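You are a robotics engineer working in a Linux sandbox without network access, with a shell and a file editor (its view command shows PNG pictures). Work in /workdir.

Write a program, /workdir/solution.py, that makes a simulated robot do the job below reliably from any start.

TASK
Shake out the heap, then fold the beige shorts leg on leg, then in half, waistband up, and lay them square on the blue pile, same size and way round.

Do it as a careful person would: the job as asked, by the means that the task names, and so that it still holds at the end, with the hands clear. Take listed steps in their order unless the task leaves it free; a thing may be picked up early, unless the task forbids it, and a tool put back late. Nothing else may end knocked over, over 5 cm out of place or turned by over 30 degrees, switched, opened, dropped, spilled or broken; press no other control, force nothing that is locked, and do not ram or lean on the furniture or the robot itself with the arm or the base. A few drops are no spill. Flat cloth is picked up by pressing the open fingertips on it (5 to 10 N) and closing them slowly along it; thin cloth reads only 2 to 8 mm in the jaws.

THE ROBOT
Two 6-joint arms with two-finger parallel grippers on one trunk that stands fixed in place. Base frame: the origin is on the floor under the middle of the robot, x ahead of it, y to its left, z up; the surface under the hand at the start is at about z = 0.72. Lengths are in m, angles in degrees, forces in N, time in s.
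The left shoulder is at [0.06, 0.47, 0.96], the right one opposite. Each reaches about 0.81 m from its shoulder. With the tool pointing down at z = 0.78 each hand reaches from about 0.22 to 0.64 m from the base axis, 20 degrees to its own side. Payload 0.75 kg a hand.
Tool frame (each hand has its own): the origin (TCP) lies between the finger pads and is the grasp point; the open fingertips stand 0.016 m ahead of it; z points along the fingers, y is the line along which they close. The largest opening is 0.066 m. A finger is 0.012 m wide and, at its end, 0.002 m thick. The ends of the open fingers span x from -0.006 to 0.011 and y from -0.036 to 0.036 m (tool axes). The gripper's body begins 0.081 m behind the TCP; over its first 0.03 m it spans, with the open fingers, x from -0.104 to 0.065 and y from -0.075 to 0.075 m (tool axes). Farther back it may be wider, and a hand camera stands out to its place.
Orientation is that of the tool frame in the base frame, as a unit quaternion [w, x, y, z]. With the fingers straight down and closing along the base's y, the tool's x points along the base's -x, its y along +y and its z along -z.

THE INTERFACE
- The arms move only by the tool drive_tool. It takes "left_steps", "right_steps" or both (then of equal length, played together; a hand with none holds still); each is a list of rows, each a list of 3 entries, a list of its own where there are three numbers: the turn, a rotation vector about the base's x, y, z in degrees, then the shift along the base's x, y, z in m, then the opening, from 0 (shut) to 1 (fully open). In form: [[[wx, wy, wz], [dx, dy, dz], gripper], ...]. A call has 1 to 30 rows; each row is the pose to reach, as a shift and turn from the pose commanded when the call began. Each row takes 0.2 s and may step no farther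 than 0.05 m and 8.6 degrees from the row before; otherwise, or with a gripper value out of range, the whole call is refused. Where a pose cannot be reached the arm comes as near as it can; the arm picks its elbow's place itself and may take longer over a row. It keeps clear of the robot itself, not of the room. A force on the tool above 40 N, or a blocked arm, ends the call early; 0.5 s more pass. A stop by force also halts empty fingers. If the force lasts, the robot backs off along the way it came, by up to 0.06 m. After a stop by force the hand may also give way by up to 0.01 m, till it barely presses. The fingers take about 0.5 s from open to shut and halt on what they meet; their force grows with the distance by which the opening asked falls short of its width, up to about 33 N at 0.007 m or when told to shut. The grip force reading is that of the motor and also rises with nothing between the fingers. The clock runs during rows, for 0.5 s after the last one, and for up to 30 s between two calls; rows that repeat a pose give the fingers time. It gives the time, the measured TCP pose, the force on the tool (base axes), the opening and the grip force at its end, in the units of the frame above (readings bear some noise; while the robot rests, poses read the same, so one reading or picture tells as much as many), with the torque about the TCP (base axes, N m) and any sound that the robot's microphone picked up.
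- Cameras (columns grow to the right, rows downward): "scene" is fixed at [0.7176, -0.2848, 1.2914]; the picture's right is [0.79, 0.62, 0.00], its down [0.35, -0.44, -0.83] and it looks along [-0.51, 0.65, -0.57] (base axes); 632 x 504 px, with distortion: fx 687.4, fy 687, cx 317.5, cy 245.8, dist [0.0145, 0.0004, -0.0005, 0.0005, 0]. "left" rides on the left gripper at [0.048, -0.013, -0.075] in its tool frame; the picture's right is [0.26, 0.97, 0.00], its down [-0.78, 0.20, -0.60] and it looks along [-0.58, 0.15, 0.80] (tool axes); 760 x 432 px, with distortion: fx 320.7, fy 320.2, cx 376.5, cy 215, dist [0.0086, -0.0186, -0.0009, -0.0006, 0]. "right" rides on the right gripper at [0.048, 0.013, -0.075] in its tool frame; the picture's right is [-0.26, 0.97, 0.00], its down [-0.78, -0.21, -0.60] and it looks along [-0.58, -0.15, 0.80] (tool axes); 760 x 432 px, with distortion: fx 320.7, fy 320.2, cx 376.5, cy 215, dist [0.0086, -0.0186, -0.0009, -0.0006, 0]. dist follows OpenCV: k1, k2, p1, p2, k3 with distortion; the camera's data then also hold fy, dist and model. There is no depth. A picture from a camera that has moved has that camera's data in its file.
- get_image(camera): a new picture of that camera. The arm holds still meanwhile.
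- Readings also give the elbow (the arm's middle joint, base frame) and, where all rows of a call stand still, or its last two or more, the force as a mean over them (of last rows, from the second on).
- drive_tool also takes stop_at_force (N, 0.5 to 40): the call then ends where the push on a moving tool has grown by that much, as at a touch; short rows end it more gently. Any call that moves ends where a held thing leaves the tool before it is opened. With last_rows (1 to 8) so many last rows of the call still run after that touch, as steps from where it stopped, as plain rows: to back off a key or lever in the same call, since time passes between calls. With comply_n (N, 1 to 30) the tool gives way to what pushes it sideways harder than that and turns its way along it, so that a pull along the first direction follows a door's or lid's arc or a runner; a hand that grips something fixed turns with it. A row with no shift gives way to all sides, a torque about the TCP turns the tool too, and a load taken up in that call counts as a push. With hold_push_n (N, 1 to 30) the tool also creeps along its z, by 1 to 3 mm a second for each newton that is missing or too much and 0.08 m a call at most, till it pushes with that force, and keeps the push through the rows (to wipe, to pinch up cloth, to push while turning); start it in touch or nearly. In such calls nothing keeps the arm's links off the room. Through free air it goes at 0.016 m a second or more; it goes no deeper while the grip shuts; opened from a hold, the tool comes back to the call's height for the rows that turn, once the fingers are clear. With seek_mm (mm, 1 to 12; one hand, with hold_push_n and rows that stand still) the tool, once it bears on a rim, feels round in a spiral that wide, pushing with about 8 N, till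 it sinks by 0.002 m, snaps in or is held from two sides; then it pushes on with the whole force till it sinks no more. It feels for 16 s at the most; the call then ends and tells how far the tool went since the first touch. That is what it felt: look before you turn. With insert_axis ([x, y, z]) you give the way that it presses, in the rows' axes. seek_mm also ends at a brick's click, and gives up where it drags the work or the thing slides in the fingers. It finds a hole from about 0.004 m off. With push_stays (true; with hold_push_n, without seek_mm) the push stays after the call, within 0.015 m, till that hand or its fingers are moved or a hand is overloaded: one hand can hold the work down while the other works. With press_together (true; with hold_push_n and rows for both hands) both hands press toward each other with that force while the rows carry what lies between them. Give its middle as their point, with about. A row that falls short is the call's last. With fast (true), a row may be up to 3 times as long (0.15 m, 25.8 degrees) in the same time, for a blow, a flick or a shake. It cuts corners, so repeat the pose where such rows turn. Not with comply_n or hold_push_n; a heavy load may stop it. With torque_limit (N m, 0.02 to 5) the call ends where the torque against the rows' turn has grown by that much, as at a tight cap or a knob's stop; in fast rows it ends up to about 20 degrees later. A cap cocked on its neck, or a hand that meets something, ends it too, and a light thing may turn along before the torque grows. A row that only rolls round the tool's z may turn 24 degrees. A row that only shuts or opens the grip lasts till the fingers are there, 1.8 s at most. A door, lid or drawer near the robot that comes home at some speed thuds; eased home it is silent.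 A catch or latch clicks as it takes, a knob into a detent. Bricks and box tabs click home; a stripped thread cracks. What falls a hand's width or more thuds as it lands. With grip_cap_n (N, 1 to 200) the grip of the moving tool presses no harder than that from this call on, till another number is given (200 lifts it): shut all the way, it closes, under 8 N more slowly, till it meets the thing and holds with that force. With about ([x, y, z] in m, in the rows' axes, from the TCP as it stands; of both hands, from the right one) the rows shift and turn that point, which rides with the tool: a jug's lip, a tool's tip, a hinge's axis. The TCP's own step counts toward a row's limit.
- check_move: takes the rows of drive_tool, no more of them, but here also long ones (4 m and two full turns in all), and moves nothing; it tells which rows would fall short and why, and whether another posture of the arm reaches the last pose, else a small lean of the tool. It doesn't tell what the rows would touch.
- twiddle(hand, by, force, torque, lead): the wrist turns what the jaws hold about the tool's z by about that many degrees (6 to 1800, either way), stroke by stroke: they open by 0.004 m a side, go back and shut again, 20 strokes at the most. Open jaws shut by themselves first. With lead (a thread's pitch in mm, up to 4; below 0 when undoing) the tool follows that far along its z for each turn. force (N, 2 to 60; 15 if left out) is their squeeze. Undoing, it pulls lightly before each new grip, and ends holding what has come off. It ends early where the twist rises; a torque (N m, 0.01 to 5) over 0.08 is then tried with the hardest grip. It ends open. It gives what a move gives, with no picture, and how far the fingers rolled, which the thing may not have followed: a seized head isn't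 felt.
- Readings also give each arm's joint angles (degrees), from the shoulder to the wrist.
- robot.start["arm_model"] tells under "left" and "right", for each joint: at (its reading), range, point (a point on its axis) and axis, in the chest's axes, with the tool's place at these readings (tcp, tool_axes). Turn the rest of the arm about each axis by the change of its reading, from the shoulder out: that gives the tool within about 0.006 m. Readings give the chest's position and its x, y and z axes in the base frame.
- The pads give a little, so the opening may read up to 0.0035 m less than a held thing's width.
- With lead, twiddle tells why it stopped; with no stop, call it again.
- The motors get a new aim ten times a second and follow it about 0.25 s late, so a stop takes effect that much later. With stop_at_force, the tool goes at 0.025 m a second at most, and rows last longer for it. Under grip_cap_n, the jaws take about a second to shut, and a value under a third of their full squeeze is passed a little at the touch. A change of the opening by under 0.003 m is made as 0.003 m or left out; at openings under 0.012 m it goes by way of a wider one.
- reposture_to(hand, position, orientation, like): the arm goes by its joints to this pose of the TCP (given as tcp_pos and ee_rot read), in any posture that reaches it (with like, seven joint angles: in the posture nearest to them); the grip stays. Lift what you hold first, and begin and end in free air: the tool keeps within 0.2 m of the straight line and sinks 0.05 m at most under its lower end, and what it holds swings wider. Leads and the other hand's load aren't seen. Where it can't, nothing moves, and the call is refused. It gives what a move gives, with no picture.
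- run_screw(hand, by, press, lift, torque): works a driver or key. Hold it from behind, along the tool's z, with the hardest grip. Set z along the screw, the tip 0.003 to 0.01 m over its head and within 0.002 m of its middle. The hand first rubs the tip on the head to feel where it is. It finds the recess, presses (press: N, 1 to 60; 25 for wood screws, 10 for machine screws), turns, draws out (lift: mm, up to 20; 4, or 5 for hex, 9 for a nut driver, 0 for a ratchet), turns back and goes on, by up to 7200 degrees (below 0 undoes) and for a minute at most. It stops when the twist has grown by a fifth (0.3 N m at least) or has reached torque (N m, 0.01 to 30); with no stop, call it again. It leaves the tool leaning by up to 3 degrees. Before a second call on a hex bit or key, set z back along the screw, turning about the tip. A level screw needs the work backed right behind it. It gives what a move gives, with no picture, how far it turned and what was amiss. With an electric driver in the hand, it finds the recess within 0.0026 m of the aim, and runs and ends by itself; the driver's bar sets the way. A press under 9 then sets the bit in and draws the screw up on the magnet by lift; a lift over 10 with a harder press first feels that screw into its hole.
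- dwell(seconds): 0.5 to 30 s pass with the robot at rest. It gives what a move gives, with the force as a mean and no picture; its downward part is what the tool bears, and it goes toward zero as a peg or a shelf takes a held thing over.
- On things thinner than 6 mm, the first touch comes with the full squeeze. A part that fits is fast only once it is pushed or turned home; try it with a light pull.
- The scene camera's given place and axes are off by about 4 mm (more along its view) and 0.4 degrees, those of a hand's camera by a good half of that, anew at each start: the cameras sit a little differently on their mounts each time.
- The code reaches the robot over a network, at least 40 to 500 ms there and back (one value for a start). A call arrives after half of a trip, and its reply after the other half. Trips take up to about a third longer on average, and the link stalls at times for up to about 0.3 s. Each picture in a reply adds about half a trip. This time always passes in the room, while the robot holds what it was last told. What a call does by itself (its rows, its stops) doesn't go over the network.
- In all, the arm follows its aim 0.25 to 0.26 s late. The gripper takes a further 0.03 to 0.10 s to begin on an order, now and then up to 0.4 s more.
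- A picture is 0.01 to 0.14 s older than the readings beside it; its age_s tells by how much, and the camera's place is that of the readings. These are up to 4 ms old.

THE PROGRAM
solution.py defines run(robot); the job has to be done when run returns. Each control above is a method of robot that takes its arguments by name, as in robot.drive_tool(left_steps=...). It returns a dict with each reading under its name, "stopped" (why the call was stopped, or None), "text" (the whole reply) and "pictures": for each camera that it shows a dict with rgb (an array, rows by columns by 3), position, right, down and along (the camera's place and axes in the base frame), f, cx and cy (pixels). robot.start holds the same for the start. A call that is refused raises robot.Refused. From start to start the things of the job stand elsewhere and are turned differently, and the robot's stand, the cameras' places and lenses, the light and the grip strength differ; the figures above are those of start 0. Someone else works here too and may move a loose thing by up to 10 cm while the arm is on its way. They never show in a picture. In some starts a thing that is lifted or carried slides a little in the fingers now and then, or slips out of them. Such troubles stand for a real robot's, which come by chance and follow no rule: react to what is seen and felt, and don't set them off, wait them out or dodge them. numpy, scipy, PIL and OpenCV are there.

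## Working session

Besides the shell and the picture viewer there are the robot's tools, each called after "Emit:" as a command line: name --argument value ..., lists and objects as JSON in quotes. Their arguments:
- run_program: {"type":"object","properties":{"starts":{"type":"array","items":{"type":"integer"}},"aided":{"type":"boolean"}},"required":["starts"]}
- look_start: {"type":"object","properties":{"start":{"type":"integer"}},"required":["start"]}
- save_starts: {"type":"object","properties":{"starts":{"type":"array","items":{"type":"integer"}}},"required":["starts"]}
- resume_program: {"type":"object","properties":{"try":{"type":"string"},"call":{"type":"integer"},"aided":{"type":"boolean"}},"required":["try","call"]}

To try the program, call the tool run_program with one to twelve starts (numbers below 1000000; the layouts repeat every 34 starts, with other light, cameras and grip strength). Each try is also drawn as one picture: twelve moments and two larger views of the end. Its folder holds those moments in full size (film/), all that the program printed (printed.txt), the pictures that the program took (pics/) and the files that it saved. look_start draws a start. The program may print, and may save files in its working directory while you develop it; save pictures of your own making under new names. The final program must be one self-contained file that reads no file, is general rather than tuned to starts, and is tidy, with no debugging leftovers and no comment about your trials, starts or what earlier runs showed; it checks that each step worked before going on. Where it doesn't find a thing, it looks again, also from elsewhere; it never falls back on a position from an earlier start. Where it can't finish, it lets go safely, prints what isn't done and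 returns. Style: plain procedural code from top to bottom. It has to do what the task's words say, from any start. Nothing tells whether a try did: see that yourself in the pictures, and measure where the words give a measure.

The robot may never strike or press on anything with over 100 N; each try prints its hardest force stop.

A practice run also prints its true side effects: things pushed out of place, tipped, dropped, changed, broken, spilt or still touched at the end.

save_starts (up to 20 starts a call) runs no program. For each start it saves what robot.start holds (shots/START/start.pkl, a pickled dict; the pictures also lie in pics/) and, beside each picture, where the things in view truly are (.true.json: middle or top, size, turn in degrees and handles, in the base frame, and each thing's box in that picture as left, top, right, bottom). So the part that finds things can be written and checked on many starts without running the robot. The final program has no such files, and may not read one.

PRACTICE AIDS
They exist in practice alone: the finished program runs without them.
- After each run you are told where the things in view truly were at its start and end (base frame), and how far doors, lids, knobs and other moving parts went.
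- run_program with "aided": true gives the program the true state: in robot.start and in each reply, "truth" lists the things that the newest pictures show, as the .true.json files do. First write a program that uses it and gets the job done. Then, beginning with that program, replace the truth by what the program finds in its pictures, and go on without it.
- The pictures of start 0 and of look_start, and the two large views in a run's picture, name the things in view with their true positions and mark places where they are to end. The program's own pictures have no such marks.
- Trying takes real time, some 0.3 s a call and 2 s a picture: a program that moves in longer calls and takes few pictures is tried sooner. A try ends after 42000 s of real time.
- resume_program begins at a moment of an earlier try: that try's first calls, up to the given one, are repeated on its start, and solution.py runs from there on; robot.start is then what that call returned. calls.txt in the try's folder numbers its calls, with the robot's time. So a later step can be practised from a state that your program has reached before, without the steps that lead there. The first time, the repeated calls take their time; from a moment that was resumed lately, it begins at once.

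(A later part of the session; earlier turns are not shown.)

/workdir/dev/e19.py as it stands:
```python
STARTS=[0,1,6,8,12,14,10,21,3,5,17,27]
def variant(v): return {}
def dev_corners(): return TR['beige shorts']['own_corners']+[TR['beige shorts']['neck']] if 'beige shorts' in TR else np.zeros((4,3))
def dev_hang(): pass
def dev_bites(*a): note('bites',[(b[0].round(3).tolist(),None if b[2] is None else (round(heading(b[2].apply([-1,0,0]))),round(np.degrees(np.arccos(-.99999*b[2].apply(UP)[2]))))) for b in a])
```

```bash
cd /workdir/dev; wc -l a_arm.py b_see.py c_find.py d_job.py devlib.py e19.py; cat d_job.py
```

```text
  237 a_arm.py
  270 b_see.py
  159 c_find.py
  659 d_job.py
   36 devlib.py
    5 e19.py
 1366 total


# ---------------------------------------------------------------- looking

def picture(h):
    reply = S['robot'].get_image(camera=h)
    record(h, reply)  # DEV
    view = make_view(h, reply['pictures'][h])
    return settle(view) if 'board' in S['fit'] else view


def rest_way(h):
    p = np.array([0.33, 0.42 * SIDE[h], 1.08])
    return way(p, radial(h, p, 15, 60 * SIDE[h]), 1, 0.12, by_joints=True)


def look_way(h, xy, height, swing=0):
    """Waypoint from which the hand's camera sees xy from above, between its fingers."""
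    for lean_to in azimuth(h, xy) + SIDE[h] * np.arange(swing, -41, -10):
        for lean in range(47, 100, 4):
            tool = orient(lean_to + 155 * SIDE[h], lean, lean_to)
            ray = tool.apply([-0.78, 0.13 * SIDE[h], 0.62])
            p = at(xy, TABLE) + ray * height / ray[2] - tool.apply([0.048, -0.013 * SIDE[h], -0.075])
            if reachable(h, p, tool, 0.025):
                return way(p, tool, 1, 0.12, by_joints=True)
    note('NO LOOK', h, xy)  # DEV
    return rest_way(h)


def look(targets, height, swings=(0,), parked=()):
    """Pictures from above of each hand's target."""
    views = []
    for swing in swings:
        ways = {h: [look_way(h, xy, height, swing)] for h, xy in targets.items()}
        move({**ways, **{h: [rest_way(h)] for h in parked}}, hold=1)
        views += [picture(h) for h in targets]
    return views


def watch():
    """A picture of the pile and what lies beside it, from the right hand high on its own side."""
    wrist = at(SHOULDER['right'][:2] + 0.4 * towards(azimuth('right', S['pile'])), 1.38)
    tool = radial('right', wrist, 15 + np.degrees(np.arctan2(distance('right', S['pile']) - 0.53, 0.55)), -150)
    if (tool * S['right'][1].inv()).magnitude() > np.radians(5):
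        move({'right': [way(wrist + HAND * tool.apply(UP), tool, 1, 0.12, by_joints=True)]}, hold=1)
    return picture('right')


def survey():
    """Looks round, calibrates the cameras and finds table, pile, heap and clutter."""
    views = [make_view(h, start) for h, start in S['robot'].start['pictures'].items()]
    for rise in (0.0, 0.1):
        for x, y, z, lean, twist in SURVEY_POSES:
            move({h: [way([x, y * SIDE[h], z + rise], radial(h, [x, y * SIDE[h]], lean, twist * SIDE[h]), 1, 0.1)]
                  for h in HANDS}, hold=1)
            views += [picture(h) for h in HANDS]
        table = guess_table(views)
        if table is None:
            continue
        S['fit']['table'] = table
        calibrate(views, (0.15, 0.08, 0.04))
        pile = find_pile(views)
        if pile is None:
            continue
        S['fit']['board'] = guess_board(views, fit_box(pile))
        calibrate(views, (0.04, 0.02))
        cloth, pile = find_cloth(views)[0], find_pile(views)
        if cloth is None or pile is None:
            continue
        S['pile'] = fit_box(pile)
        S['middle'], S['clutter'] = cells_of(cloth).mean(0), find_clutter(views, cloth)
        S['near'] = np.sort(box_corners(S['fit']['table'])[:, 0])[:2].mean()
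        S['room'] = [cells_of(S['clutter'])[:, 1].max(initial=-0.35), box_corners(S['fit']['board'])[:, 1].min()]
        note('survey', S['near'], np.array(S['room']), S['pile'], S['fit']['left'][6:].round(1), S['fit']['right'][6:].round(1))  # DEV
        return True
    return False


# ---------------------------------------------------------------- handling cloth

def touch_point(xy, tool, level):
    """Where the TCP is when the fingertips touch the level at xy."""
    axes = tool.as_matrix()
    tip = TIP_DEPTH * axes[:, 2]
    return at(xy - tip[:2], level - tip[2] - min(0.011 * axes[2, 0], -0.006 * axes[2, 0]))


def clears_clutter(p, tool):
    """Whether the gripper keeps off what else stands on the table."""
    body = p + tool.apply(GRIPPER)
    return not (sample(S['clutter'], body) & (body[:, 2] < TABLE + CLUTTER_HEIGHT + 0.005)).any()


def has_room(p, tool):
    """Whether the gripper and the wrist keep off the clutter and off the robot's own stand."""
    along = tool.apply(UP)[0]
    return p[0] - 0.07 * along > NEAREST and p[0] - 0.29 * along > NEAREST - 0.08 and clears_clutter(p, tool)


def clears_left_arm(left, p, tool):
    """Whether the right gripper keeps to the right of the left arm in its pose left."""
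    wrist = (left[0] - 0.27 * left[1].apply(UP))[:2]
    body = p + tool.apply([[0, 0, -HAND], [-0.085, 0, -0.11]])
    return seen_from(np.r_[wrist, azimuth('left', wrist)], body[:, :2])[:, 1].max() < -0.095


def pinch_tool(h, places, yaws, leeway=30, best_lean=0, left=None):
    """The tool with level fingertips and about the best lean that reaches the places, its pads about along one of yaws."""
    choices = [(abs(off) * 20 / max(leeway, 1) + abs(lean - best_lean) + 25 * rank, yaw + off, lean)
               for rank, yaw in enumerate(yaws) for off in range(-leeway, leeway + 1, 10) for lean in range(-36, 46, 4)]
    for _, yaw, lean in sorted(choices):
        tool = orient(yaw, lean, yaw if abs(wrap(yaw - azimuth(h, places[0]))) < 90 else yaw + 180)
        if all(has_room(p, tool) and reachable(h, p - 0.01 * UP, tool, 0.012) and (not left or clears_left_arm(left, p, tool))
               for p in (touch_point(xy, tool, TABLE) for xy in places)):
            return tool
    return None


def edge_bite(h, point, outward, yaws, **limits):
    """A pinch over an edge: one finger pins the cloth, the other sweeps in from beside it."""
    start = point + outward * (HALF_OPENING - BITE)
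    places = [start, start - outward * SWEEP]
    return places + [pinch_tool(h, places, yaws, **limits)]


def ridge_bite(h, edge, outward, yaw, inset, offs=range(0, 91, 10), left=None):
    """A pinch of all layers next to an edge: both fingers stand on the cloth, with the pads as near yaw as the arm allows."""
    for off in offs:
        place = edge - outward * max(inset, MARGIN + HALF_OPENING * towards(off)[1])
        tool = pinch_tool(h, [place], [yaw - SIDE[h] * off], 0, left=left)
        if tool is not None:
            break
    return [place, place - 0.002 * outward, tool]


def corner_bite(h, corner, facing, **limits):
    """A pinch across the tip of a corner."""
    inward = unit(sum(corner['edges']))
    place = corner['point'] + inward * (0.018 + corner['blunt'])
    return [place, place + 0.003 * inward, pinch_tool(h, [place], [heading(inward) + facing], 50, **limits)]


def holds(hands, least=0.0005):
    return all(least < S['reply'][h + '_width'] < 0.035 for h in hands)


def press(touch):
    """Sinks the fingertips of each hand onto its touch point till they push on the cloth."""
    for h in touch:
        S['sent'][h] = reading(h)
    push = {'hold': 5, 'tries': 1, 'hold_push_n': PUSH, 'insert_axis': [0, 0, -1]}
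    if not move({h: [way(touch[h] + 0.004 * UP, rows=3)] for h in touch}, **push):
        move({h: [way(rows=3)] for h in touch}, **push)
    report('press', touch)  # DEV
    for h in touch:
        S[h][0] = at(S[h][0], measured(h)[0][2] - 0.005)
        S['sent'][h] = with_errors(h, *S[h][:2], -1)


def pinch(bites, cloth, level=TABLE, opening=1.0):
    """Presses the open fingertips down and closes them; a bite is where they land, where they meet, and the tool."""
    if any(tool is None for _, _, tool in bites.values()):
        note('no tool', {h: b[0].round(3) for h, b in bites.items()})  # DEV
        return False
    S['facing'].update({h: 90 * np.sign(tool.apply([-1, 0, 0])[1]) for h, (_, _, tool) in bites.items()})
    touch = {h: touch_point(start - SKID * towards(azimuth(h, start)), tool, level) for h, (start, _, tool) in bites.items()}
    ways = {}
    for h, (_, _, tool) in bites.items():
        back = -tool.apply(UP) if tool.apply([1, 0, 0])[2] < 0 else UP
        ways[h] = [way(touch[h] + 0.09 * back + 0.08 * UP, tool, 1, 0.11, by_joints=True), way(touch[h] + 0.09 * back)]
    if not move(ways):
        return False
    tag('hover')  # DEV
    for h in bites if level == TABLE and cloth is not None else ():
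        shift = cloth_shift(picture(h), cloth, bites[h][0], level)
        if shift is None:
            return False
        touch[h][:2] += shift
    move({h: [way(touch[h] + 0.055 * UP, grip=opening), way(touch[h] + 0.025 * UP)] for h in bites})
    report('low', bites)  # DEV
    press(touch)
    meet = {h: S[h][0] + at(end - start, 0) for h, (start, end, _) in bites.items()}
    move({h: [way(meet[h], grip=0.15, rows=5), way(meet[h] + 0.006 * UP, grip=0)] for h in bites}, hold=1, grip_cap_n=200)
    report('shut', bites)  # DEV
    move({h: [way(meet[h] + 0.012 * UP, grip=0), way(rows=2), way(meet[h] + 0.05 * UP, rows=2)] for h in bites},
         grip_cap_n=SQUEEZE)
    report('lift', bites)  # DEV
    if not holds(bites, 0.0012):
        release(bites)
        return False
    return True


def release(hands, away=np.zeros(2), rise=0.0):
    """Opens the fingers, and on leaving wipes what stood up between them down towards away."""
    ways = {}
    for h in hands:
        p, tool = S[h][:2]
        ways[h] = []
        for far, up, grip, rows in ((0.01, 0.002 + rise, 0.55, 3), (0.04, 0.01 + rise, 0.55, 3), (0.048, 0.05, 0.55, 2),
                                    (0.03, 0.13, 1, 2)):
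            pose = p + at(far * away, up), tool
            if not (reachable(h, *pose) and clears_clutter(*pose)):
                pose = carry(h, pose[0] + GRIP_DEPTH * tool.apply(UP), tool_yaw(h), lean=30)['pose'][:2]
            ways[h].append(way(*pose, grip, rows=rows))
    move(ways, grip_cap_n=200)


def carry(h, tip, yaw, step=0.048, lean=0):
    """Waypoint that brings the fingertips to tip, or as far above it as the clutter asks for."""
    for rise in np.arange(0, 0.13, 0.01):
        p, tool = reach_pose(h, np.r_[max(tip[0], STAND), tip[1], tip[2] + rise], yaw, lean)
        if all(clears_clutter(p + at(0.02 * towards(angle), -0.012), tool) for angle in range(0, 360, 90)):
            break
    return way(p, tool, step=step)


def tool_yaw(h):
    """The yaw that the hand's tool would have if it stood upright, counted on from the arm's own heading."""
    _, _, z, w = (S[h][1] * DOWN.inv()).as_quat()
    return azimuth(h, S[h][0]) + wrap(2 * np.degrees(np.arctan2(z, w)) - azimuth(h, S[h][0]))


def dangle(xy, z, wrist, step):
    """Waypoint for the left hand while the shorts hang from it; wrist is its twist and its swing."""
    return way(*reach_pose('left', at(xy, z), azimuth('left', xy) + wrist[0], 42, wrist[1]), step=step, by_joints=True)


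def shake(hands, times):
    move({h: [way(S[h][0] - 0.1 * k * UP, step=0.12) for _ in range(times) for k in (1, 0)] for h in hands}, hold=1)
    report('shake', hands)  # DEV
    return holds(hands)


def carry_between(span, stations):
    """Carries an edge between the hands; a station is its middle, its yaw, the row length and the tools' lean."""
    move({h: [carry(h, middle + at(SIDE[h] * span / 2 * towards(yaw + 90), 0), yaw + S['facing'][h], step, lean)
              for middle, yaw, step, lean in stations] for h in HANDS})
    return holds(HANDS)


def fling(lane):
    """Shakes the shorts by their waistband, swings them out along the lane and draws them back to its start."""
    far = max((s for s in np.arange(0.2, 0.42, 0.01)
               if all(distance(h, within(lane, (s, SIDE[h] * WAIST_SPAN / 2))) < FARTHEST for h in HANDS)), default=0.2)
    stroke = np.interp(far, (0.25, 0.33), (0.35, 0.3))
    track = [(far - stroke, 1.31, 0.08, 57), (far, 1.27, stroke / 2.9, 66), (far + 0.008, 1.265, 0.1, 66),
             (far + 0.008, 1.16, 0.12, 63), (far - 0.03, 1.06, 0.12, 54), (0.13, 0.86, 0.07, 27), (0.03, 0.77, 0.045, 0),
             (0, TABLE + 0.012, 0.03, 0)]
    stations = [(at(within(lane, (s, 0)), z), lane[2], step, lean) for s, z, step, lean in track]
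    if not (carry_between(WAIST_SPAN - 0.05, [([0.36, lane[1], 1.0], 0, 0.06, 30)])
            and carry_between(WAIST_SPAN, stations[:1]) and shake(HANDS, 3)):
        return False
    snap('scene', 'spread'); note('fling', lane, float(far))  # DEV
    return carry_between(WAIST_SPAN, stations[1:])


def put_down():
    """Lays whatever the hands still hold on the middle of the table, and lets go."""
    x, y = max(0.33, S['near'] + 0.12), np.clip(S['room'][0] + 0.22, 0.02, 0.14)
    if holds(HANDS):
        span = np.linalg.norm(fingertip('left') - fingertip('right'))
        carry_between(span, [([0.5, y, 1.2], 0, 0.07, 54), ([x, y, TABLE + 0.03], 0, 0.05, 33)])
    else:
        for h in HANDS:
            if holds([h]):
                tips = [0.45, y - 0.12 * SIDE[h], 1.25], [0.45, y, 0.95], [0.42, y + 0.1 * SIDE[h], TABLE + 0.05]
                move({OTHER[h]: [rest_way(OTHER[h])]})
                move({h: [carry(h, tip, -90 * SIDE[h], 0.07) for tip in tips]})
    held = [h for h in HANDS if holds([h])]
    if held:
        S['hints'], S['middle'] = [fingertip(held[-1])[:2]], np.array([x + 0.1, y])
        release(held)


# ---------------------------------------------------------------- shaking out

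def take_first_corner():
    """The left hand pinches the corner of the heap that looks most like one of the waistband's."""
    for attempt in range(4):
        tag('heap')  # DEV
        cloth, bare = find_cloth(look({'left': S['middle']}, 0.42 + 0.04 * attempt, (0, SWING), ['right']))
        if cloth is None:
            continue
        S['middle'] = cells_of(cloth).mean(0)
        corners = sorted(find_corners(cloth, bare), key=lambda corner: roundness(corner) + 60 * min(
            [np.linalg.norm(corner['point'] - hint) for hint in S['hints']], default=0))
        dev_corner(corners, (2, 3))  # DEV
        bites = (corner_bite('left', corner, 180) for corner in corners[:3])
        bite = next((bite for bite in bites if bite[2] is not None), None)
        if bite and pinch({'left': bite}, cloth, opening=0.72):
            return True
    return False


def far_corners(cloth, bare, goal):
    """The corners near goal that may end the waistband, whose other end the left hand holds."""
    held, found = fingertip('left'), []
    for corner in find_corners(cloth, bare):
        span, to_hand = np.linalg.norm(at(corner['point'], TABLE) - held), unit(held[:2] - corner['point'])
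        if (0.26 < span < 0.38 and max(edge @ to_hand for edge in corner['edges']) > 0.3
                and np.linalg.norm(corner['point'] - goal) < 0.13 and roundness(corner) < 8):
            found.append(corner)
    dev_corner(sorted(found, key=roundness), (2, 3), find_corners(cloth, bare), held)  # DEV
    return sorted(found, key=roundness)


def take_second_corner():
    """Shakes the shorts from the left hand, lays them out in a curve, and pinches the waistband's far corner."""
    goal = np.array([max(0.33, S['near'] + 0.14), np.clip(S['room'][0] + 0.11, min(0.05, S['room'][1] - 0.24), 0.08)])
    shear = np.array([[1, max(0.05 - goal[1], 0) / 0.55], [0, 1]])
< truncated lines 320-385 >
...d > least_cover and least_waist < np.linalg.norm(left - right) < 0.42:
            return cloth, waist, hem, down
        if S['reply']['time_s'] > 118: return cloth, waist, hem, down  # DEV
        if attempt == 3 or attempt and not stretched:
            return None
        bites = {h: edge_bite(h, end - SIDE[h] * across * INSET, -down, [heading(-SIDE[h] * across)])
                 for h, end in zip(HANDS, (left, right))}
        if pinch(bites, cloth) and not lay_flat():
            return None


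# ---------------------------------------------------------------- folding

def free_table():
    """How far each cell lies from the table's edge, the pile and the clutter."""
    return depth_in(box_mask(S['fit']['table']) & ~S['clutter'] & ~box_mask(S['fit']['board'], -0.01))


def clearance(room, place, corners):
    """The least room along the line through these corners of a place."""
    return sample(room, within(place, np.linspace(corners[:-1], corners[1:], 6))).min()


def doubled_place():
    """Where the doubled shorts are to lie so that there is room to lay them and both hands reach their fold line."""
    room = free_table()

    def cost(place):
        inner, outer, waist, hem = within(place, [(0, MARGIN), (SLANT, 0.23), (HEM - RISE, HEM), (LEG - HEM, HEM)])
        margins = np.r_[clearance(room, place, DOUBLED[1:5]), outer[0] - NEAREST - 0.035, 0.69 - distance('right', outer),
                        0.745 - distance('right', waist), 0.68 - distance('left', inner), hem[0] - 0.5, waist[0] - 0.46,
                        place[1] - S['room'][0] - 0.19]
        return np.exp(-margins / 0.02).sum() + np.exp(-clearance(room, place, DOUBLED[[4, 5, 0, 1]]) / 0.04) + abs(place[2] - 95) / 80

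    return min((np.array([x, y, turn]) for x in np.arange(0.52, 0.64, 0.01) for y in np.arange(-0.06, 0.36, 0.015)
                for turn in range(80, 116, 5)), key=cost)


def folded_place():
    """Where the corner between both folds is to lie so that the shorts trail from there square onto the pile."""
    room, goal, final = free_table(), box_corners(S['pile'])[1], S['pile'][4]

    def cost(place):
        length = np.linalg.norm(goal - place[:2])
        steer = 0.19 * (final - place[2]) / length
        astray = wrap(heading(goal - place[:2]) - (final + place[2]) / 2 - 123 - steer)
        far_left, far_right, near_right = within(place, [(0.335, -0.02), (0.335, -0.25), (0, -0.25)])
        margins = np.r_[clearance(room, place, [(0, 0), (0.34, 0), (0.34, -0.2), (0.26, -0.31), (0, -0.3)]),
                        near_right[0] - NEAREST, 0.77 - distance('left', far_left), 0.77 - distance('right', far_right)]
        return np.exp(-margins / 0.02).sum() + (steer / 25) ** 2 + (astray / 12) ** 2 + length

    return min((np.array([x, y, turn]) for x in np.arange(0.28, 0.52, 0.015) for y in np.arange(0.04, 0.46, 0.015)
                for turn in range(-45, 11, 5)), key=cost)


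def hang_and_lay(span, drop, lane, direction, lean):
    """Lifts the line between the hands till both halves hang from it, then lays them down along the lane to its start."""
    tips = [fingertip(h)[:2] for h in HANDS]
    here = np.r_[np.mean(tips, 0), heading(tips[0] - tips[1]) - 90]
    S['facing'] = {h: tool_yaw(h) - here[2] for h in HANDS}
    turning = np.linspace(here, np.r_[within(lane, (-0.2 * direction, 0)), lane[2]], 4)
    if not (carry_between(span, [(at(here, 0.97), here[2], 0.05, 0)] + [(at(p, 1.17), p[2], 0.07, 0) for p in turning])
            and shake(HANDS, 2)):
        return False
    snap('scene', 'line'); report('hung'); note('span', float(span), float(np.linalg.norm(fingertip('left') - fingertip('right'))))  # DEV
    track = ((drop + 0.075, drop + 0.065, 0.06), (drop + 0.065, drop + 0.015, 0.025), (drop + 0.015, drop - 0.045, 0.045),
             (0.18, 0.116, 0.05), (0.14, 0.075, 0.06), (0.07, 0.05, 0.04), (0, 0.028, 0.04))
    scale = min(direction, (within(lane, (0, span / 2))[0] - STAND) / (track[0][0] * towards(lane[2])[0]))
    return carry_between(span, [(at(within(lane, (-scale * s, 0)), TABLE + z), lane[2], step, lean) for s, z, step in track])


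def take_inseams(waist, hem, down):
    """The right hand draws the waistband up till the left one can pinch both legs by their hems."""
    for attempt, (x, height) in enumerate(PULLS):
        tag('gap%d' % attempt)  # DEV
        move({'right': [carry('right', at(waist + (x - waist[0]) * down, TABLE + height), tool_yaw('right'), 0.03, 36)]})
        hem = hem - 0.04 * down
        views = look({'left': waist + 0.34 * down}, 0.41, (10,))
        cloth, _ = find_cloth(views)
        if cloth is None or not holds(['right']):
            continue
        hem = edge_point(cloth, hem, down, 0.07)
        left, right = inseams(views[0], hem - HEM * down, down)
        hem = (edge_point(cloth, left + 0.03 * towards(heading(down) + 90), down)
               + edge_point(cloth, right - 0.03 * towards(heading(down) + 90), down)) / 2
        middle = hem - HEM * down
        note('inseams', hem, float(height), left, right, float(np.linalg.norm(left - right)))  # DEV
        bite = [middle, middle - 0.002 * down, pinch_tool('left', [middle], [heading(down)], 20)]
        if np.linalg.norm(left - right) < WIDEST_GAP and pinch({'left': bite}, cloth):
            return holds(HANDS)
    return False


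def fold_legs(cloth, waist, hem, down):
    """Takes the shorts up by their centre line, so that leg falls on leg, and lays them down; gives where."""
    bite = ridge_bite('right', waist + 0.004 * towards(heading(down) + 90), -down, heading(down), 0.025)
    if not (pinch({'right': bite}, cloth) and take_inseams(waist, hem, down)):
        return None
    span, place = (hem - bite[1]) @ down - HEM, doubled_place()
    lane = np.r_[within(place, (LEG - HEM - span / 2 - 0.027, 0.03)), place[2] - 90]
    if not hang_and_lay(span + SLACK, DOUBLED[:, 1].max(), lane, 1, 0):
        return None
    report('laid'); note('place', place)  # DEV
    S['hints'], S['middle'] = [within(place, DOUBLED[5])], within(place, (-0.06, 0.14))
    release(HANDS, towards(place[2] - 90), 0.004)
    return place


def fold_bites(ends, place, depth):
    """The bites at both ends of the fold line, depth farther in than usual; the left hand turns to make room."""
    across = towards(place[2] + 90)
    for off in range(0, 81, 16):
        inner = ridge_bite('left', ends[0], -across, place[2] - 90, MARGIN + depth / 2, [off])
        left = None if inner[2] is None else (touch_point(inner[0], inner[2], TABLE), inner[2])
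        outer = ridge_bite('right', ends[1], across, place[2] - 90, 0.034 + depth, left=left)
        if left and outer[2] is not None:
            break
    dev_bites(inner, outer)  # DEV
    return {'left': inner, 'right': outer}


def take_fold_line(planned):
    """The hands pinch all layers at both ends of the line that halves the doubled shorts, if these lie neatly."""
    for attempt in range(3):
        tag('doubled')  # DEV
        cloth, _ = find_cloth(look(dict(zip(HANDS, within(planned, [(0.09, 0.19), (-0.26, 0.15)]))), 0.55 + 0.02 * attempt))
        if cloth is None:
            continue
        place = fold_corner(cloth & ~S['clutter'], planned)
        ends = [edge_point(cloth, within(place, end), towards(place[2] + side))
                for end, side in (((-SLANT / 2, 0), -90), (DOUBLED[4] + (SLANT, 0), 90))]
        note('doubled', place, seen_from(place, ends), 'true', seen_from(place, np.array(dev_corners())[:, :2]))  # DEV
        if not 0.25 < np.linalg.norm(ends[0] - ends[1]) < 0.32:
            return False
        if not pinch(fold_bites(ends, place, 0), cloth):
            continue
        for depth in (0.014, 0.028, 0.028):
            thin = {h: bite for h, bite in fold_bites(ends, place, depth).items() if not holds([h], BOTH_LEGS)}
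            if not thin:
                break
            release(thin)
            pinch(thin, None)
        return holds(HANDS, BOTH_LEGS)
    return False


def fold_half(place):
    """Takes the doubled shorts up by their fold line and lays them down with the waistband on top; gives where."""
    if not take_fold_line(place):
        return None
    span, place = np.linalg.norm(fingertip('left') - fingertip('right')), folded_place()
    if not hang_and_lay(span + SLACK / 2, RISE - 0.018, np.r_[within(place, (0, -0.135)), place[2]], -1, 33):
        return None
    report('over'); note('place', place)  # DEV
    S['hints'], S['middle'] = [within(place, (RISE, -0.18))], within(place, (0.13, -0.14))
    release(['right'], towards(place[2] - 135), 0.004)
    return place


# ---------------------------------------------------------------- stacking

def see_pile():
    """Finds where the pile's top is now, and its outline."""
    tag('pile')  # DEV
    for height in (0.56, 0.62):
        pile = find_pile(look({'left': S['pile'][:2]}, height, (SWING, 0), ['right']))
        if pile is not None:
            S['fit']['board'][:2] += (fit_box(pile) - S['pile'])[:2]
            S['pile'] = fit_box(pile)
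            S['goal'] = S['pile'][[0, 1, 4]]
            S['shape'] = seen_from(S['goal'], outline(pile))
            note('pile', S['pile'], TR.get('folded blue shorts'))  # DEV
            return True
    return False


def tow_path(lead, place):
    """Where to draw the point lead so that the cloth trails from place onto the pile: the places on the way, and the miss."""
    grip = seen_from(place, lead)
    arm = grip - HEAVIEST
    trail = np.linalg.norm(arm) + 0.007 / np.linalg.norm(arm)

    def follow(x):
        points, turns = [lead], [place[2]]
        for steer in np.interp(np.linspace(0, 5, 20), range(6), x[1:]):
            points.append(points[-1] + x[0] / 20 * towards(turns[-1] + heading(arm) + steer))
            turns.append(turns[-1] + np.degrees(x[0] / 20 * towards(steer)[1] / trail))
        last = np.r_[within(np.r_[points[-1], turns[-1]], -grip), turns[-1]]
        return np.c_[points, turns], (last - S['goal']) * [1, 1, 0.003]

    length = np.linalg.norm((S['goal'] - place)[:2]) + 0.01
    best = least_squares(lambda x: np.r_[follow(x)[1] / 0.003, x / [0.3, 60, 60, 60, 50, 35, 25]], np.r_[length, np.zeros(6)],
                         bounds=([0] + [-60] * 6, [1.7 * length + 0.05] + [60] * 6), x_scale=[0.1] + [20] * 6, max_nfev=30)
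    track, miss = follow(best.x)
    return track, np.linalg.norm(miss)


def tow_bite(cloth, place, corner, side):
    """A pinch over one side of the folded shorts, next to one of their corners; both are named by their heading."""
    tip, outward = tip_of(cloth, place[2] + corner), towards(place[2] + side)
    along = unit(place[:2] - tip - outward * ((place[:2] - tip) @ outward))
    return edge_bite('left', edge_point(cloth, tip + 0.032 * along, outward), outward,
                     [place[2] + side - 90, place[2] + side + 90])


def tow(place, side, stages):
    """Draws the folded shorts onto the pile by what the left hand holds, steering by the right hand's camera."""
    slope, grip = depth_in(box_mask(S['pile'])), seen_from(place, fingertip('left')[:2])
    yaw, lag = tool_yaw('left') - place[2], np.zeros(2)
    tag('carry')  # DEV
    for rows in stages:
        lead = fingertip('left')[:2]
        track, miss = tow_path(lead, place)
        if np.linalg.norm(track[-1, :2] - lead) < 0.005 or not holds(['left']):
            break
        stops = track[rows:0:-max(1, int(0.035 / np.linalg.norm(track[1, :2] - lead)))][::-1]
        heights = TABLE + np.interp(sample(slope, stops), (-0.12, -0.06), (0.035, PILE_HEIGHT + LIFT))
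        move({'left': [carry('left', at(stop[:2] + lag, z), yaw + stop[2]) for stop, z in zip(stops, heights)]})
        hand = np.r_[fingertip('left')[:2], stops[-1, 2]]
        lag = np.clip(lag + (stops[-1] - hand)[:2], -0.012, 0.012)
        place = find_shape([watch()], np.r_[within(hand, -grip), hand[2]], hand[:2], 4)
        note('towed', float(miss), 'aim', stops[-1], 'hand', fingertip('left'), 'seen', place, 'grip', seen_from(place, hand[:2]))  # DEV
    move({'left': [carry('left', at(fingertip('left')[:2] + lag, TABLE + PILE_HEIGHT + 0.014), yaw + place[2], 0.02)]})
    release(['left'], towards(place[2] + side))
    return place


def stack(place):
    """Brings the folded shorts onto the pile and squares them up; gives how far their edges are off."""
    side = 165
    for attempt in range(4):
        if holds(['left']):
            place = tow(place, side, (14, 20, 20) if sample(box_mask(S['pile']), place) else (8, 7, 8, 10, 14, 20))
        tag('end')  # DEV
        place = find_shape(look({'left': place[:2]}, 0.56, (SWING, 0), ['right']), place, place[:2], 0.3)
        miss = np.abs(seen_from(S['goal'], within(place, S['shape'])) - S['shape']).max()
        note('stacked', place - S['goal'], float(miss)); truth('end'); snap('scene', 'final')  # DEV
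        if attempt == 1 or S['reply']['time_s'] > 215: break  # DEV
        if miss < 0.013 + 0.002 * attempt or attempt == 3:
            break
        cloth = polygon_mask(within(place, S['shape']))
        bite, side = min(((tow_bite(cloth, place, *grip), grip[1]) for grip in TOW_GRIPS),
                         key=lambda choice: tow_path(choice[0][1], place)[1] + (choice[0][2] is None))
        pinch({'left': bite}, cloth, TABLE + (PILE_HEIGHT + 0.008) * sample(box_mask(S['pile']), bite[1]))
    return miss


# ---------------------------------------------------------------- the job

def do_job():
    """Gives None when the job is done, else what is left undone."""
    if not survey():
        return 'the table, the pile or the heap was not found, so the shorts are neither folded nor stacked'
    for attempt in range(3):
        flat = shake_out()
        doubled = fold_legs(*flat) if flat else None
        corner = fold_half(doubled) if doubled is not None and see_pile() else None
        if corner is None:
            put_down()
            if S['reply']['time_s'] > 100: return 'dev stop'  # DEV
            continue
        tag('folded')  # DEV
        hand = np.r_[fingertip('left')[:2], corner[2]]
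        guess = np.r_[within(hand, S['pile'][2:4] * [0.5, -0.5] - [0.03, -0.04]), corner[2]]
        place = find_shape(look({'right': S['middle'] + [0.02, 0.03]}, 0.56), guess, hand[:2], 1)
        note('folded', place, 'grip', seen_from(place, hand[:2])); truth('folded')  # DEV
        miss = stack(place)
        if miss > 0.025:
            return 'the folded shorts lie %.0f cm off the pile' % (100 * miss)
        return None
    return 'the shorts could not be folded, and they are not on the pile'


def run(robot):
    S.update(robot=robot, reply=robot.start, hints=[], facing={},
             fit={'scene': np.zeros(6), 'left': np.zeros(12), 'right': np.zeros(12)})
    S['sent'] = {h: reading(h) for h in HANDS}
    for h in HANDS:
        S[h] = measured(h) + [1.0]
    dev_start()  # DEV
    undone = do_job()
    if undone:
        print('Not done: %s.' % undone)
```

```bash
cd /workdir/dev; cat a_arm.py; cat e19.py; cat devlib.py
```

```text
import re

import cv2
import numpy as np
from scipy.optimize import least_squares
from scipy.spatial.transform import Rotation as Rot

HANDS = ('left', 'right')
SIDE = {'left': 1, 'right': -1}
OTHER = {'left': 'right', 'right': 'left'}
SHOULDER = {h: np.array([0.06, 0.47 * SIDE[h], 0.96]) for h in HANDS}
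UPPER_ARM, FOREARM, HAND, ELBOW_OFFSET = 0.3059, 0.30, 0.20, 11.3
TIP_DEPTH, GRIP_DEPTH, HALF_OPENING = 0.016, 0.012, 0.033
GRIPPER = [(x, side * y, z) for side in (1, -1) for x, y, z in
           ((0, 0.01, 0.015), (0, 0.04, -0.03), (0, 0.08, -0.07), (-0.105, 0.04, -0.07), (0.075, 0.04, -0.07))]
DOWN = Rot.from_quat([0, 1, 0, 0])
TABLE = 0.72
BOARD_THICKNESS, PILE_HEIGHT, CLUTTER_HEIGHT = 0.008, 0.04, 0.09
UP = np.array([0.0, 0.0, 1.0])
CELL, MAP_ORIGIN, MAP_SHAPE = 0.002, np.array([0.08, -0.7]), (880, 480)
GREEN, TAN, BLUE, GREY_BLUE, HIDDEN = 1, 2, 3, 4, 5
OPEN_FINGERS = (((0, 135), (280, 113), (280, 150), (135, 432), (0, 432)),
                ((473, 195), (488, 167), (700, 275), (760, 290), (760, 432), (524, 432)))
SHUT_FINGERS = (((700, 432), (696, 305), (540, 246), (481, 212), (380, 146), (253, 190), (177, 172), (115, 250), (105, 432)),)
SURVEY_POSES = ((0.35, 0.4, 1.12, 15, -80), (0.32, 0.22, 1.15, 5, 0), (0.35, 0.42, 1.12, 15, 80),
                (0.42, 0.48, 1.15, 30, 165), (0.42, 0.15, 1.13, 38, 165))
SWING, STAND, NEAREST, FARTHEST = 40, 0.155, 0.255, 0.695
PUSH, SQUEEZE = 9, 14
BITE, SWEEP, MARGIN, HEM, BOTH_LEGS = 0.04, 0.025, 0.019, 0.035, 0.0046
INSET, SKID, SLACK, WIDEST_GAP = 0.018, 0.005, 0.02, 0.036
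WAIST_SPAN, LIFT = 0.365, 0.045
RISE, LEG, BEND, SLANT, HEAVIEST = 0.278, 0.2, 0.004, 0.016, np.array([-0.028, 0])
DOUBLED = np.array([(-RISE, 0), (0, 0), (LEG, 0.04), (LEG, 0.305), (0, 0.28), (-RISE, 0.19)])
PULLS = ((0.27, 0.12), (0.26, 0.18), (0.25, 0.22), (0.24, 0.26))
WRISTS = ((-80, -30), (-20, -50), (-50, -40))
TOW_GRIPS = ((112, 180), (-125, 180), (-55, -90))

S = {}


# ---------------------------------------------------------------- geometry

def wrap(angle):
    return (angle + 180) % 360 - 180


def heading(v):
    return np.degrees(np.arctan2(v[1], v[0]))


def towards(angle):
    return np.array([np.cos(np.radians(angle)), np.sin(np.radians(angle))])


def unit(v):
    return np.asarray(v, float) / (np.linalg.norm(v, axis=-1, keepdims=True) + 1e-12)


def at(xy, z):
    return np.array([xy[0], xy[1], z], float)


def within(place, points):
    """Points given along and to the left of a place (x, y, heading), in the base frame."""
    return place[:2] + np.asarray(points) @ np.array([towards(place[2]), towards(place[2] + 90)])


def seen_from(place, points):
    """Points of the base frame, along and to the left of a place."""
    return (np.asarray(points) - place[:2]) @ np.array([towards(place[2]), towards(place[2] + 90)]).T


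def turn_z(angle):
    return Rot.from_euler('z', angle, degrees=True)


def orient(yaw, lean=0, lean_to=0):
    """Tool pointing down, its -x along yaw, then tipped so that it points towards lean_to."""
    return Rot.from_rotvec(np.radians(lean) * at(towards(lean_to - 90), 0)) * turn_z(yaw) * DOWN


def azimuth(h, p):
    return heading(np.asarray(p)[:2] - SHOULDER[h][:2])


def distance(h, p):
    return np.linalg.norm(np.asarray(p)[:2] - SHOULDER[h][:2])


def radial(h, p, lean=0, twist=0):
    """Tool leaning outward in the plane of the arm."""
    return orient(azimuth(h, p) + twist, lean, azimuth(h, p))


def forward(h, q):
    """Tool position and rotation matrix from pan, lift, elbow, roll, pitch and twist."""
    upper, fore, wrist = Rot.from_euler('ZYZ', [[q[0], q[1] + ELBOW_OFFSET, 0], [q[0], q[1] + q[2], 0], q[3:]],
                                        degrees=True).as_matrix()
    tool = fore @ wrist
    return SHOULDER[h] + upper[:, 2] * UPPER_ARM + fore[:, 2] * FOREARM + tool[:, 2] * HAND, tool


def inverse(h, p, tool):
    """The joint angles of a pose, and the wrist's place as seen from the shoulder."""
    wrist = np.asarray(p) - HAND * tool.apply(UP) - SHOULDER[h]
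    d = np.clip(np.linalg.norm(wrist), 0.1, 0.6)
    bend = 180 - np.degrees(np.arccos((UPPER_ARM ** 2 + FOREARM ** 2 - d * d) / (2 * UPPER_ARM * FOREARM)))
    lift = np.degrees(np.arctan2(np.hypot(*wrist[:2]), wrist[2])
                      - np.arccos((UPPER_ARM ** 2 + d * d - FOREARM ** 2) / (2 * UPPER_ARM * d)))
    fore = Rot.from_euler('ZY', [heading(wrist), lift + bend], degrees=True)
    roll, pitch, twist = (fore.inv() * tool).as_euler('ZYZ', degrees=True)
    if abs(roll) > 100:
        roll, pitch, twist = wrap(roll + 180), -pitch, wrap(twist + 180)
    return np.array([heading(wrist), lift - ELBOW_OFFSET, bend + ELBOW_OFFSET, roll, pitch, twist]), wrist


def reachable(h, p, tool, spare=0.0):
    """Whether the arm takes this pose with some room left in every joint."""
    q, wrist = inverse(h, p, tool)
    _, lift, _, roll, pitch, twist = q - S['fit'][h][6:]
    out = np.hypot(*wrist[:2]) + spare
    return (0.13 < np.hypot(out, wrist[2]) < 0.592 and out > 0.08 and lift < 68
            and abs(roll) < 85 and 12 < pitch < 120 and abs(twist) < 168)


def reach_pose(h, tip, yaw, least_lean=0, swing=0):
    """Pose with the fingertips at tip and the least lean; tip gives way, upward or inward, if no lean reaches it."""
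    tip = np.array(tip, float)
    twist = np.clip(yaw - azimuth(h, tip), -160, 160)
    if tip[0] < NEAREST and tip[2] < 0.88 and least_lean == 0:
        tool = orient(azimuth(h, tip) + twist, min(45, (NEAREST - tip[0]) / 0.0013), 180)
        return tip - GRIP_DEPTH * tool.apply(UP), tool
    for _ in range(70):
        most_lean = max(least_lean, int(np.interp(tip[2], (0.755, 0.85), (48, 90))))
        for lean in [*range(least_lean, most_lean + 1, 3), *range(least_lean - 3, -1, -3)]:
            tool = orient(azimuth(h, tip) + twist, lean, azimuth(h, tip) + swing)
            p = tip - GRIP_DEPTH * tool.apply(UP)
            if reachable(h, p, tool, 0.012):
                return p, tool
        outward = towards(azimuth(h, tip)) * np.sign(distance(h, tip) - 0.4)
        tip += 0.008 * (UP if tip[2] < 0.8 and distance(h, tip) > 0.4 else at(-outward, 0))
    return p, tool


def with_errors(h, p, tool, sign):
    """A pose as read turned into the true one (sign 1), or the other way round (sign -1)."""
    q = inverse(h, p, tool)[0]
    before, after = forward(h, q), forward(h, q + sign * S['fit'][h][6:])
    return [p + after[0] - before[0], Rot.from_matrix(after[1] @ before[1].T) * tool]


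# ---------------------------------------------------------------- moving

def reading(h):
    w, x, y, z = S['reply'][h + '_ee_rot']
    return [np.array(S['reply'][h + '_tcp_pos']), Rot.from_quat([x, y, z, w])]


def measured(h):
    return with_errors(h, *reading(h), 1)


def fingertip(h):
    p, tool = measured(h)
    return p + GRIP_DEPTH * tool.apply(UP)


def between(h, a, b, s, by_joints):
    """Pose part way from a to b, either by the joints or straight with the tool turning along with the arm."""
    grip = a[2] + (b[2] - a[2]) * s
    if by_joints:
        ends = [inverse(h, *e[:2])[0] for e in (a, b)]
        p, axes = forward(h, ends[0] + (ends[1] - ends[0]) * s)
        return [p, Rot.from_matrix(axes), grip]
    ends = [(turn_z(-azimuth(h, e[0])) * e[1] * DOWN.inv()).as_euler('YXZ') for e in (a, b)]
    p = a[0] + (b[0] - a[0]) * s
    return [p, turn_z(azimuth(h, p)) * Rot.from_euler('YXZ', ends[0] + (ends[1] - ends[0]) * s) * DOWN, grip]


def row_sizes(paths):
    return np.array([(np.linalg.norm(a[0] - b[0]), np.degrees((a[1] * b[1].inv()).magnitude()))
                     for rows in paths for a, b in zip(rows, rows[1:])])


def way(p=None, tool=None, grip=None, step=0.048, rows=1, by_joints=False):
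    """A waypoint; what is left out stays as it is. step is the longest row, rows their least number."""
    return {'pose': [None if p is None else np.array(p, float), tool, grip], 'step': step, 'rows': rows,
            'by_joints': by_joints}


def plan(ways):
    """The poses to send for these waypoints, row by row, and the row at which each waypoint is reached."""
    path, arrivals = {h: [S['sent'][h][:2] + S[h][2:]] for h in ways}, []
    for points in zip(*ways.values()):
        goal, least = {}, 1
        for h, w in zip(ways, points):
            w['pose'] = pose = [old if new is None else new for old, new in zip(S[h], w['pose'])]
            least = max(least, w['rows'], int(np.ceil(np.linalg.norm(pose[0] - S[h][0]) / w['step'] - 1e-6)))
            S[h], goal[h] = list(pose), with_errors(h, *pose[:2], -1) + pose[2:]
        for count in range(least, least + 60):
            shares = np.arange(count + 1) / count
            if not arrivals and any(w['by_joints'] for w in points):
                shares = np.r_[0, np.linspace(0.35 / count, 1, count + 1)]
            part = {h: [between(h, path[h][-1], goal[h], s, w['by_joints'] or count > least + 20) for s in shares]
                    for h, w in zip(ways, points)}
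            if (row_sizes(part.values()) < [0.14, 24]).all():
                break
        for h in ways:
            path[h] += part[h][1:]
        arrivals.append(len(path[h]) - 1)
    return path, arrivals


def move(ways, hold=0, tries=3, **options):
    """Drives each hand through its waypoints, all in step; after a stop it goes on more slowly. False if it fell short."""
    path, arrivals = plan(ways)
    path = {h: rows + rows[-1:] * hold for h, rows in path.items()}
    fast = {'fast': True} if (row_sizes(path.values()) > [0.0498, 8.5]).any() else {}
    for first in range(0, arrivals[-1] + hold, 30):
        steps = {h + '_steps': [[np.degrees((r[1] * rows[first][1].inv()).as_rotvec()).round(4).tolist(),
                                 (r[0] - rows[first][0]).round(6).tolist(), float(np.clip(r[2], 0, 1))]
                                for r in rows[first + 1:first + 31]] for h, rows in path.items()}
        reply = S['reply'] = S['robot'].drive_tool(**steps, **fast, **options)
        short = ' '.join(str(reply[key]) for key in reply if 'reach' in key)
        if reply['stopped'] or short:
            note('STOPPED', reply['stopped'], short, arrivals)  # DEV
            row = first + int((re.findall(r'row (\d+)', reply['stopped'] or short) + [1])[0])
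            for h in ways:
                S[h], S['sent'][h] = measured(h) + path[h][row][2:], reading(h)
            done = int(np.searchsorted(arrivals[:-1], row)) + bool(short)
            if tries == 1 or done == len(arrivals):
                return False
            rest = {h: [dict(w, step=min(w['step'], 0.04)) for w in points[done:]] for h, points in ways.items()}
            return move(rest, hold, tries - 1, **options)
    S['sent'].update({h: rows[-1] for h, rows in path.items()})
    return True

STARTS=[0,1,6,8,12,14,10,21,3,5,17,27]
def variant(v): return {}
def dev_corners(): return TR['beige shorts']['own_corners']+[TR['beige shorts']['neck']] if 'beige shorts' in TR else np.zeros((4,3))
def dev_hang(): pass
def dev_bites(*a): note('bites',[(b[0].round(3).tolist(),None if b[2] is None else (round(heading(b[2].apply([-1,0,0]))),round(np.degrees(np.arccos(-.99999*b[2].apply(UP)[2]))))) for b in a])
import time,pickle,warnings
warnings.filterwarnings('ignore')
T0=time.time(); TR={}; LOG=[]; D={'tag':'survey'}
def note(*a):
    with open('log.txt','a') as f: print('[%d|%.1f]'%(time.time()-T0,S['reply']['time_s']),*[np.round(x,3).tolist() if isinstance(x,(np.ndarray,float)) else x for x in a],file=f)
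def report(tag,hands=HANDS):
    r=S['reply']
    for h in hands:
        m=measured(h); note(tag,h,m[0],'err',np.round((m[0]-S[h][0])*1000).astype(int),'r',np.round(np.degrees((S[h][1].inv()*m[1]).as_rotvec()),1),'Fz',r[h+'_force'][2],'w',r[h+'_width']*1000,'g',r[h+'_grasp_force'])
def absorb(r):
    for t in r.get('truth',[]) or []:
        if t['name'].startswith('folded') and t['centre'][2]<0.745: continue
        TR[t['name']]=t
def truth(tag=''):
    t=TR.get('beige shorts')
    if t: note('  TRUTH',tag,t['own_corners'],'neck',t['neck'],'top',t['top_z'],'open',t['lies_open'],{k:v for k,v in t.items() if k not in('name','box','own_corners','neck','centre','top_z','lies_open','corners')} or '',t['corners'] if tag in('folded','end') else '')
    return t
def tag(t): D['tag']=t
def record(h,r,tag=None):
    absorb(r)
    LOG.append(dict(h=h,tag=tag or D['tag'],truth=dict(TR),t=S['reply']['time_s'],reply={k:v for k,v in S['reply'].items() if k not in('pictures','text','truth')}))
    pickle.dump(LOG,open('log.pkl','wb'))
    pickle.dump({k:v for k,v in S.items() if k in('fit','near','room','pile','middle','hints')},open('state.pkl','wb'))
def snap(h,tag):
    r=S['robot'].get_image(camera=h); record(h,r,tag); return truth(tag) if any(t['name']=='beige shorts' for t in r.get('truth') or []) else None
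def dev_start():
    robot=S['robot']
    for h in HANDS+('scene',): record(h,robot.start,'start')
    n=which(robot); D['v']=v=STARTS.index(n) if n in STARTS else 0; D['n']=n; globals().update(variant(v)); note('start',n,variant(v))
def dev_corner(corners,idx,every=None,held=None):
    t=TR.get('beige shorts')
    def miss(c): return min(np.linalg.norm(c['point']-t['own_corners'][i][:2]) for i in idx) if t else 0
    truth(D['tag'])
    for c in (corners if every is None else every)[:6]: note('   corner','*' if miss(c)<.033 else ' ',c['point'],round(c['angle']),'round',round(roundness(c),1),'runs',np.array(c['runs']),'span',0. if held is None else float(np.linalg.norm(at(c['point'],TABLE)-held)))
    if corners and miss(corners[0])>0.033: note('VISION WRONG',corners[0]['point'])
    return [c for c in corners if miss(c)<=0.033]
```

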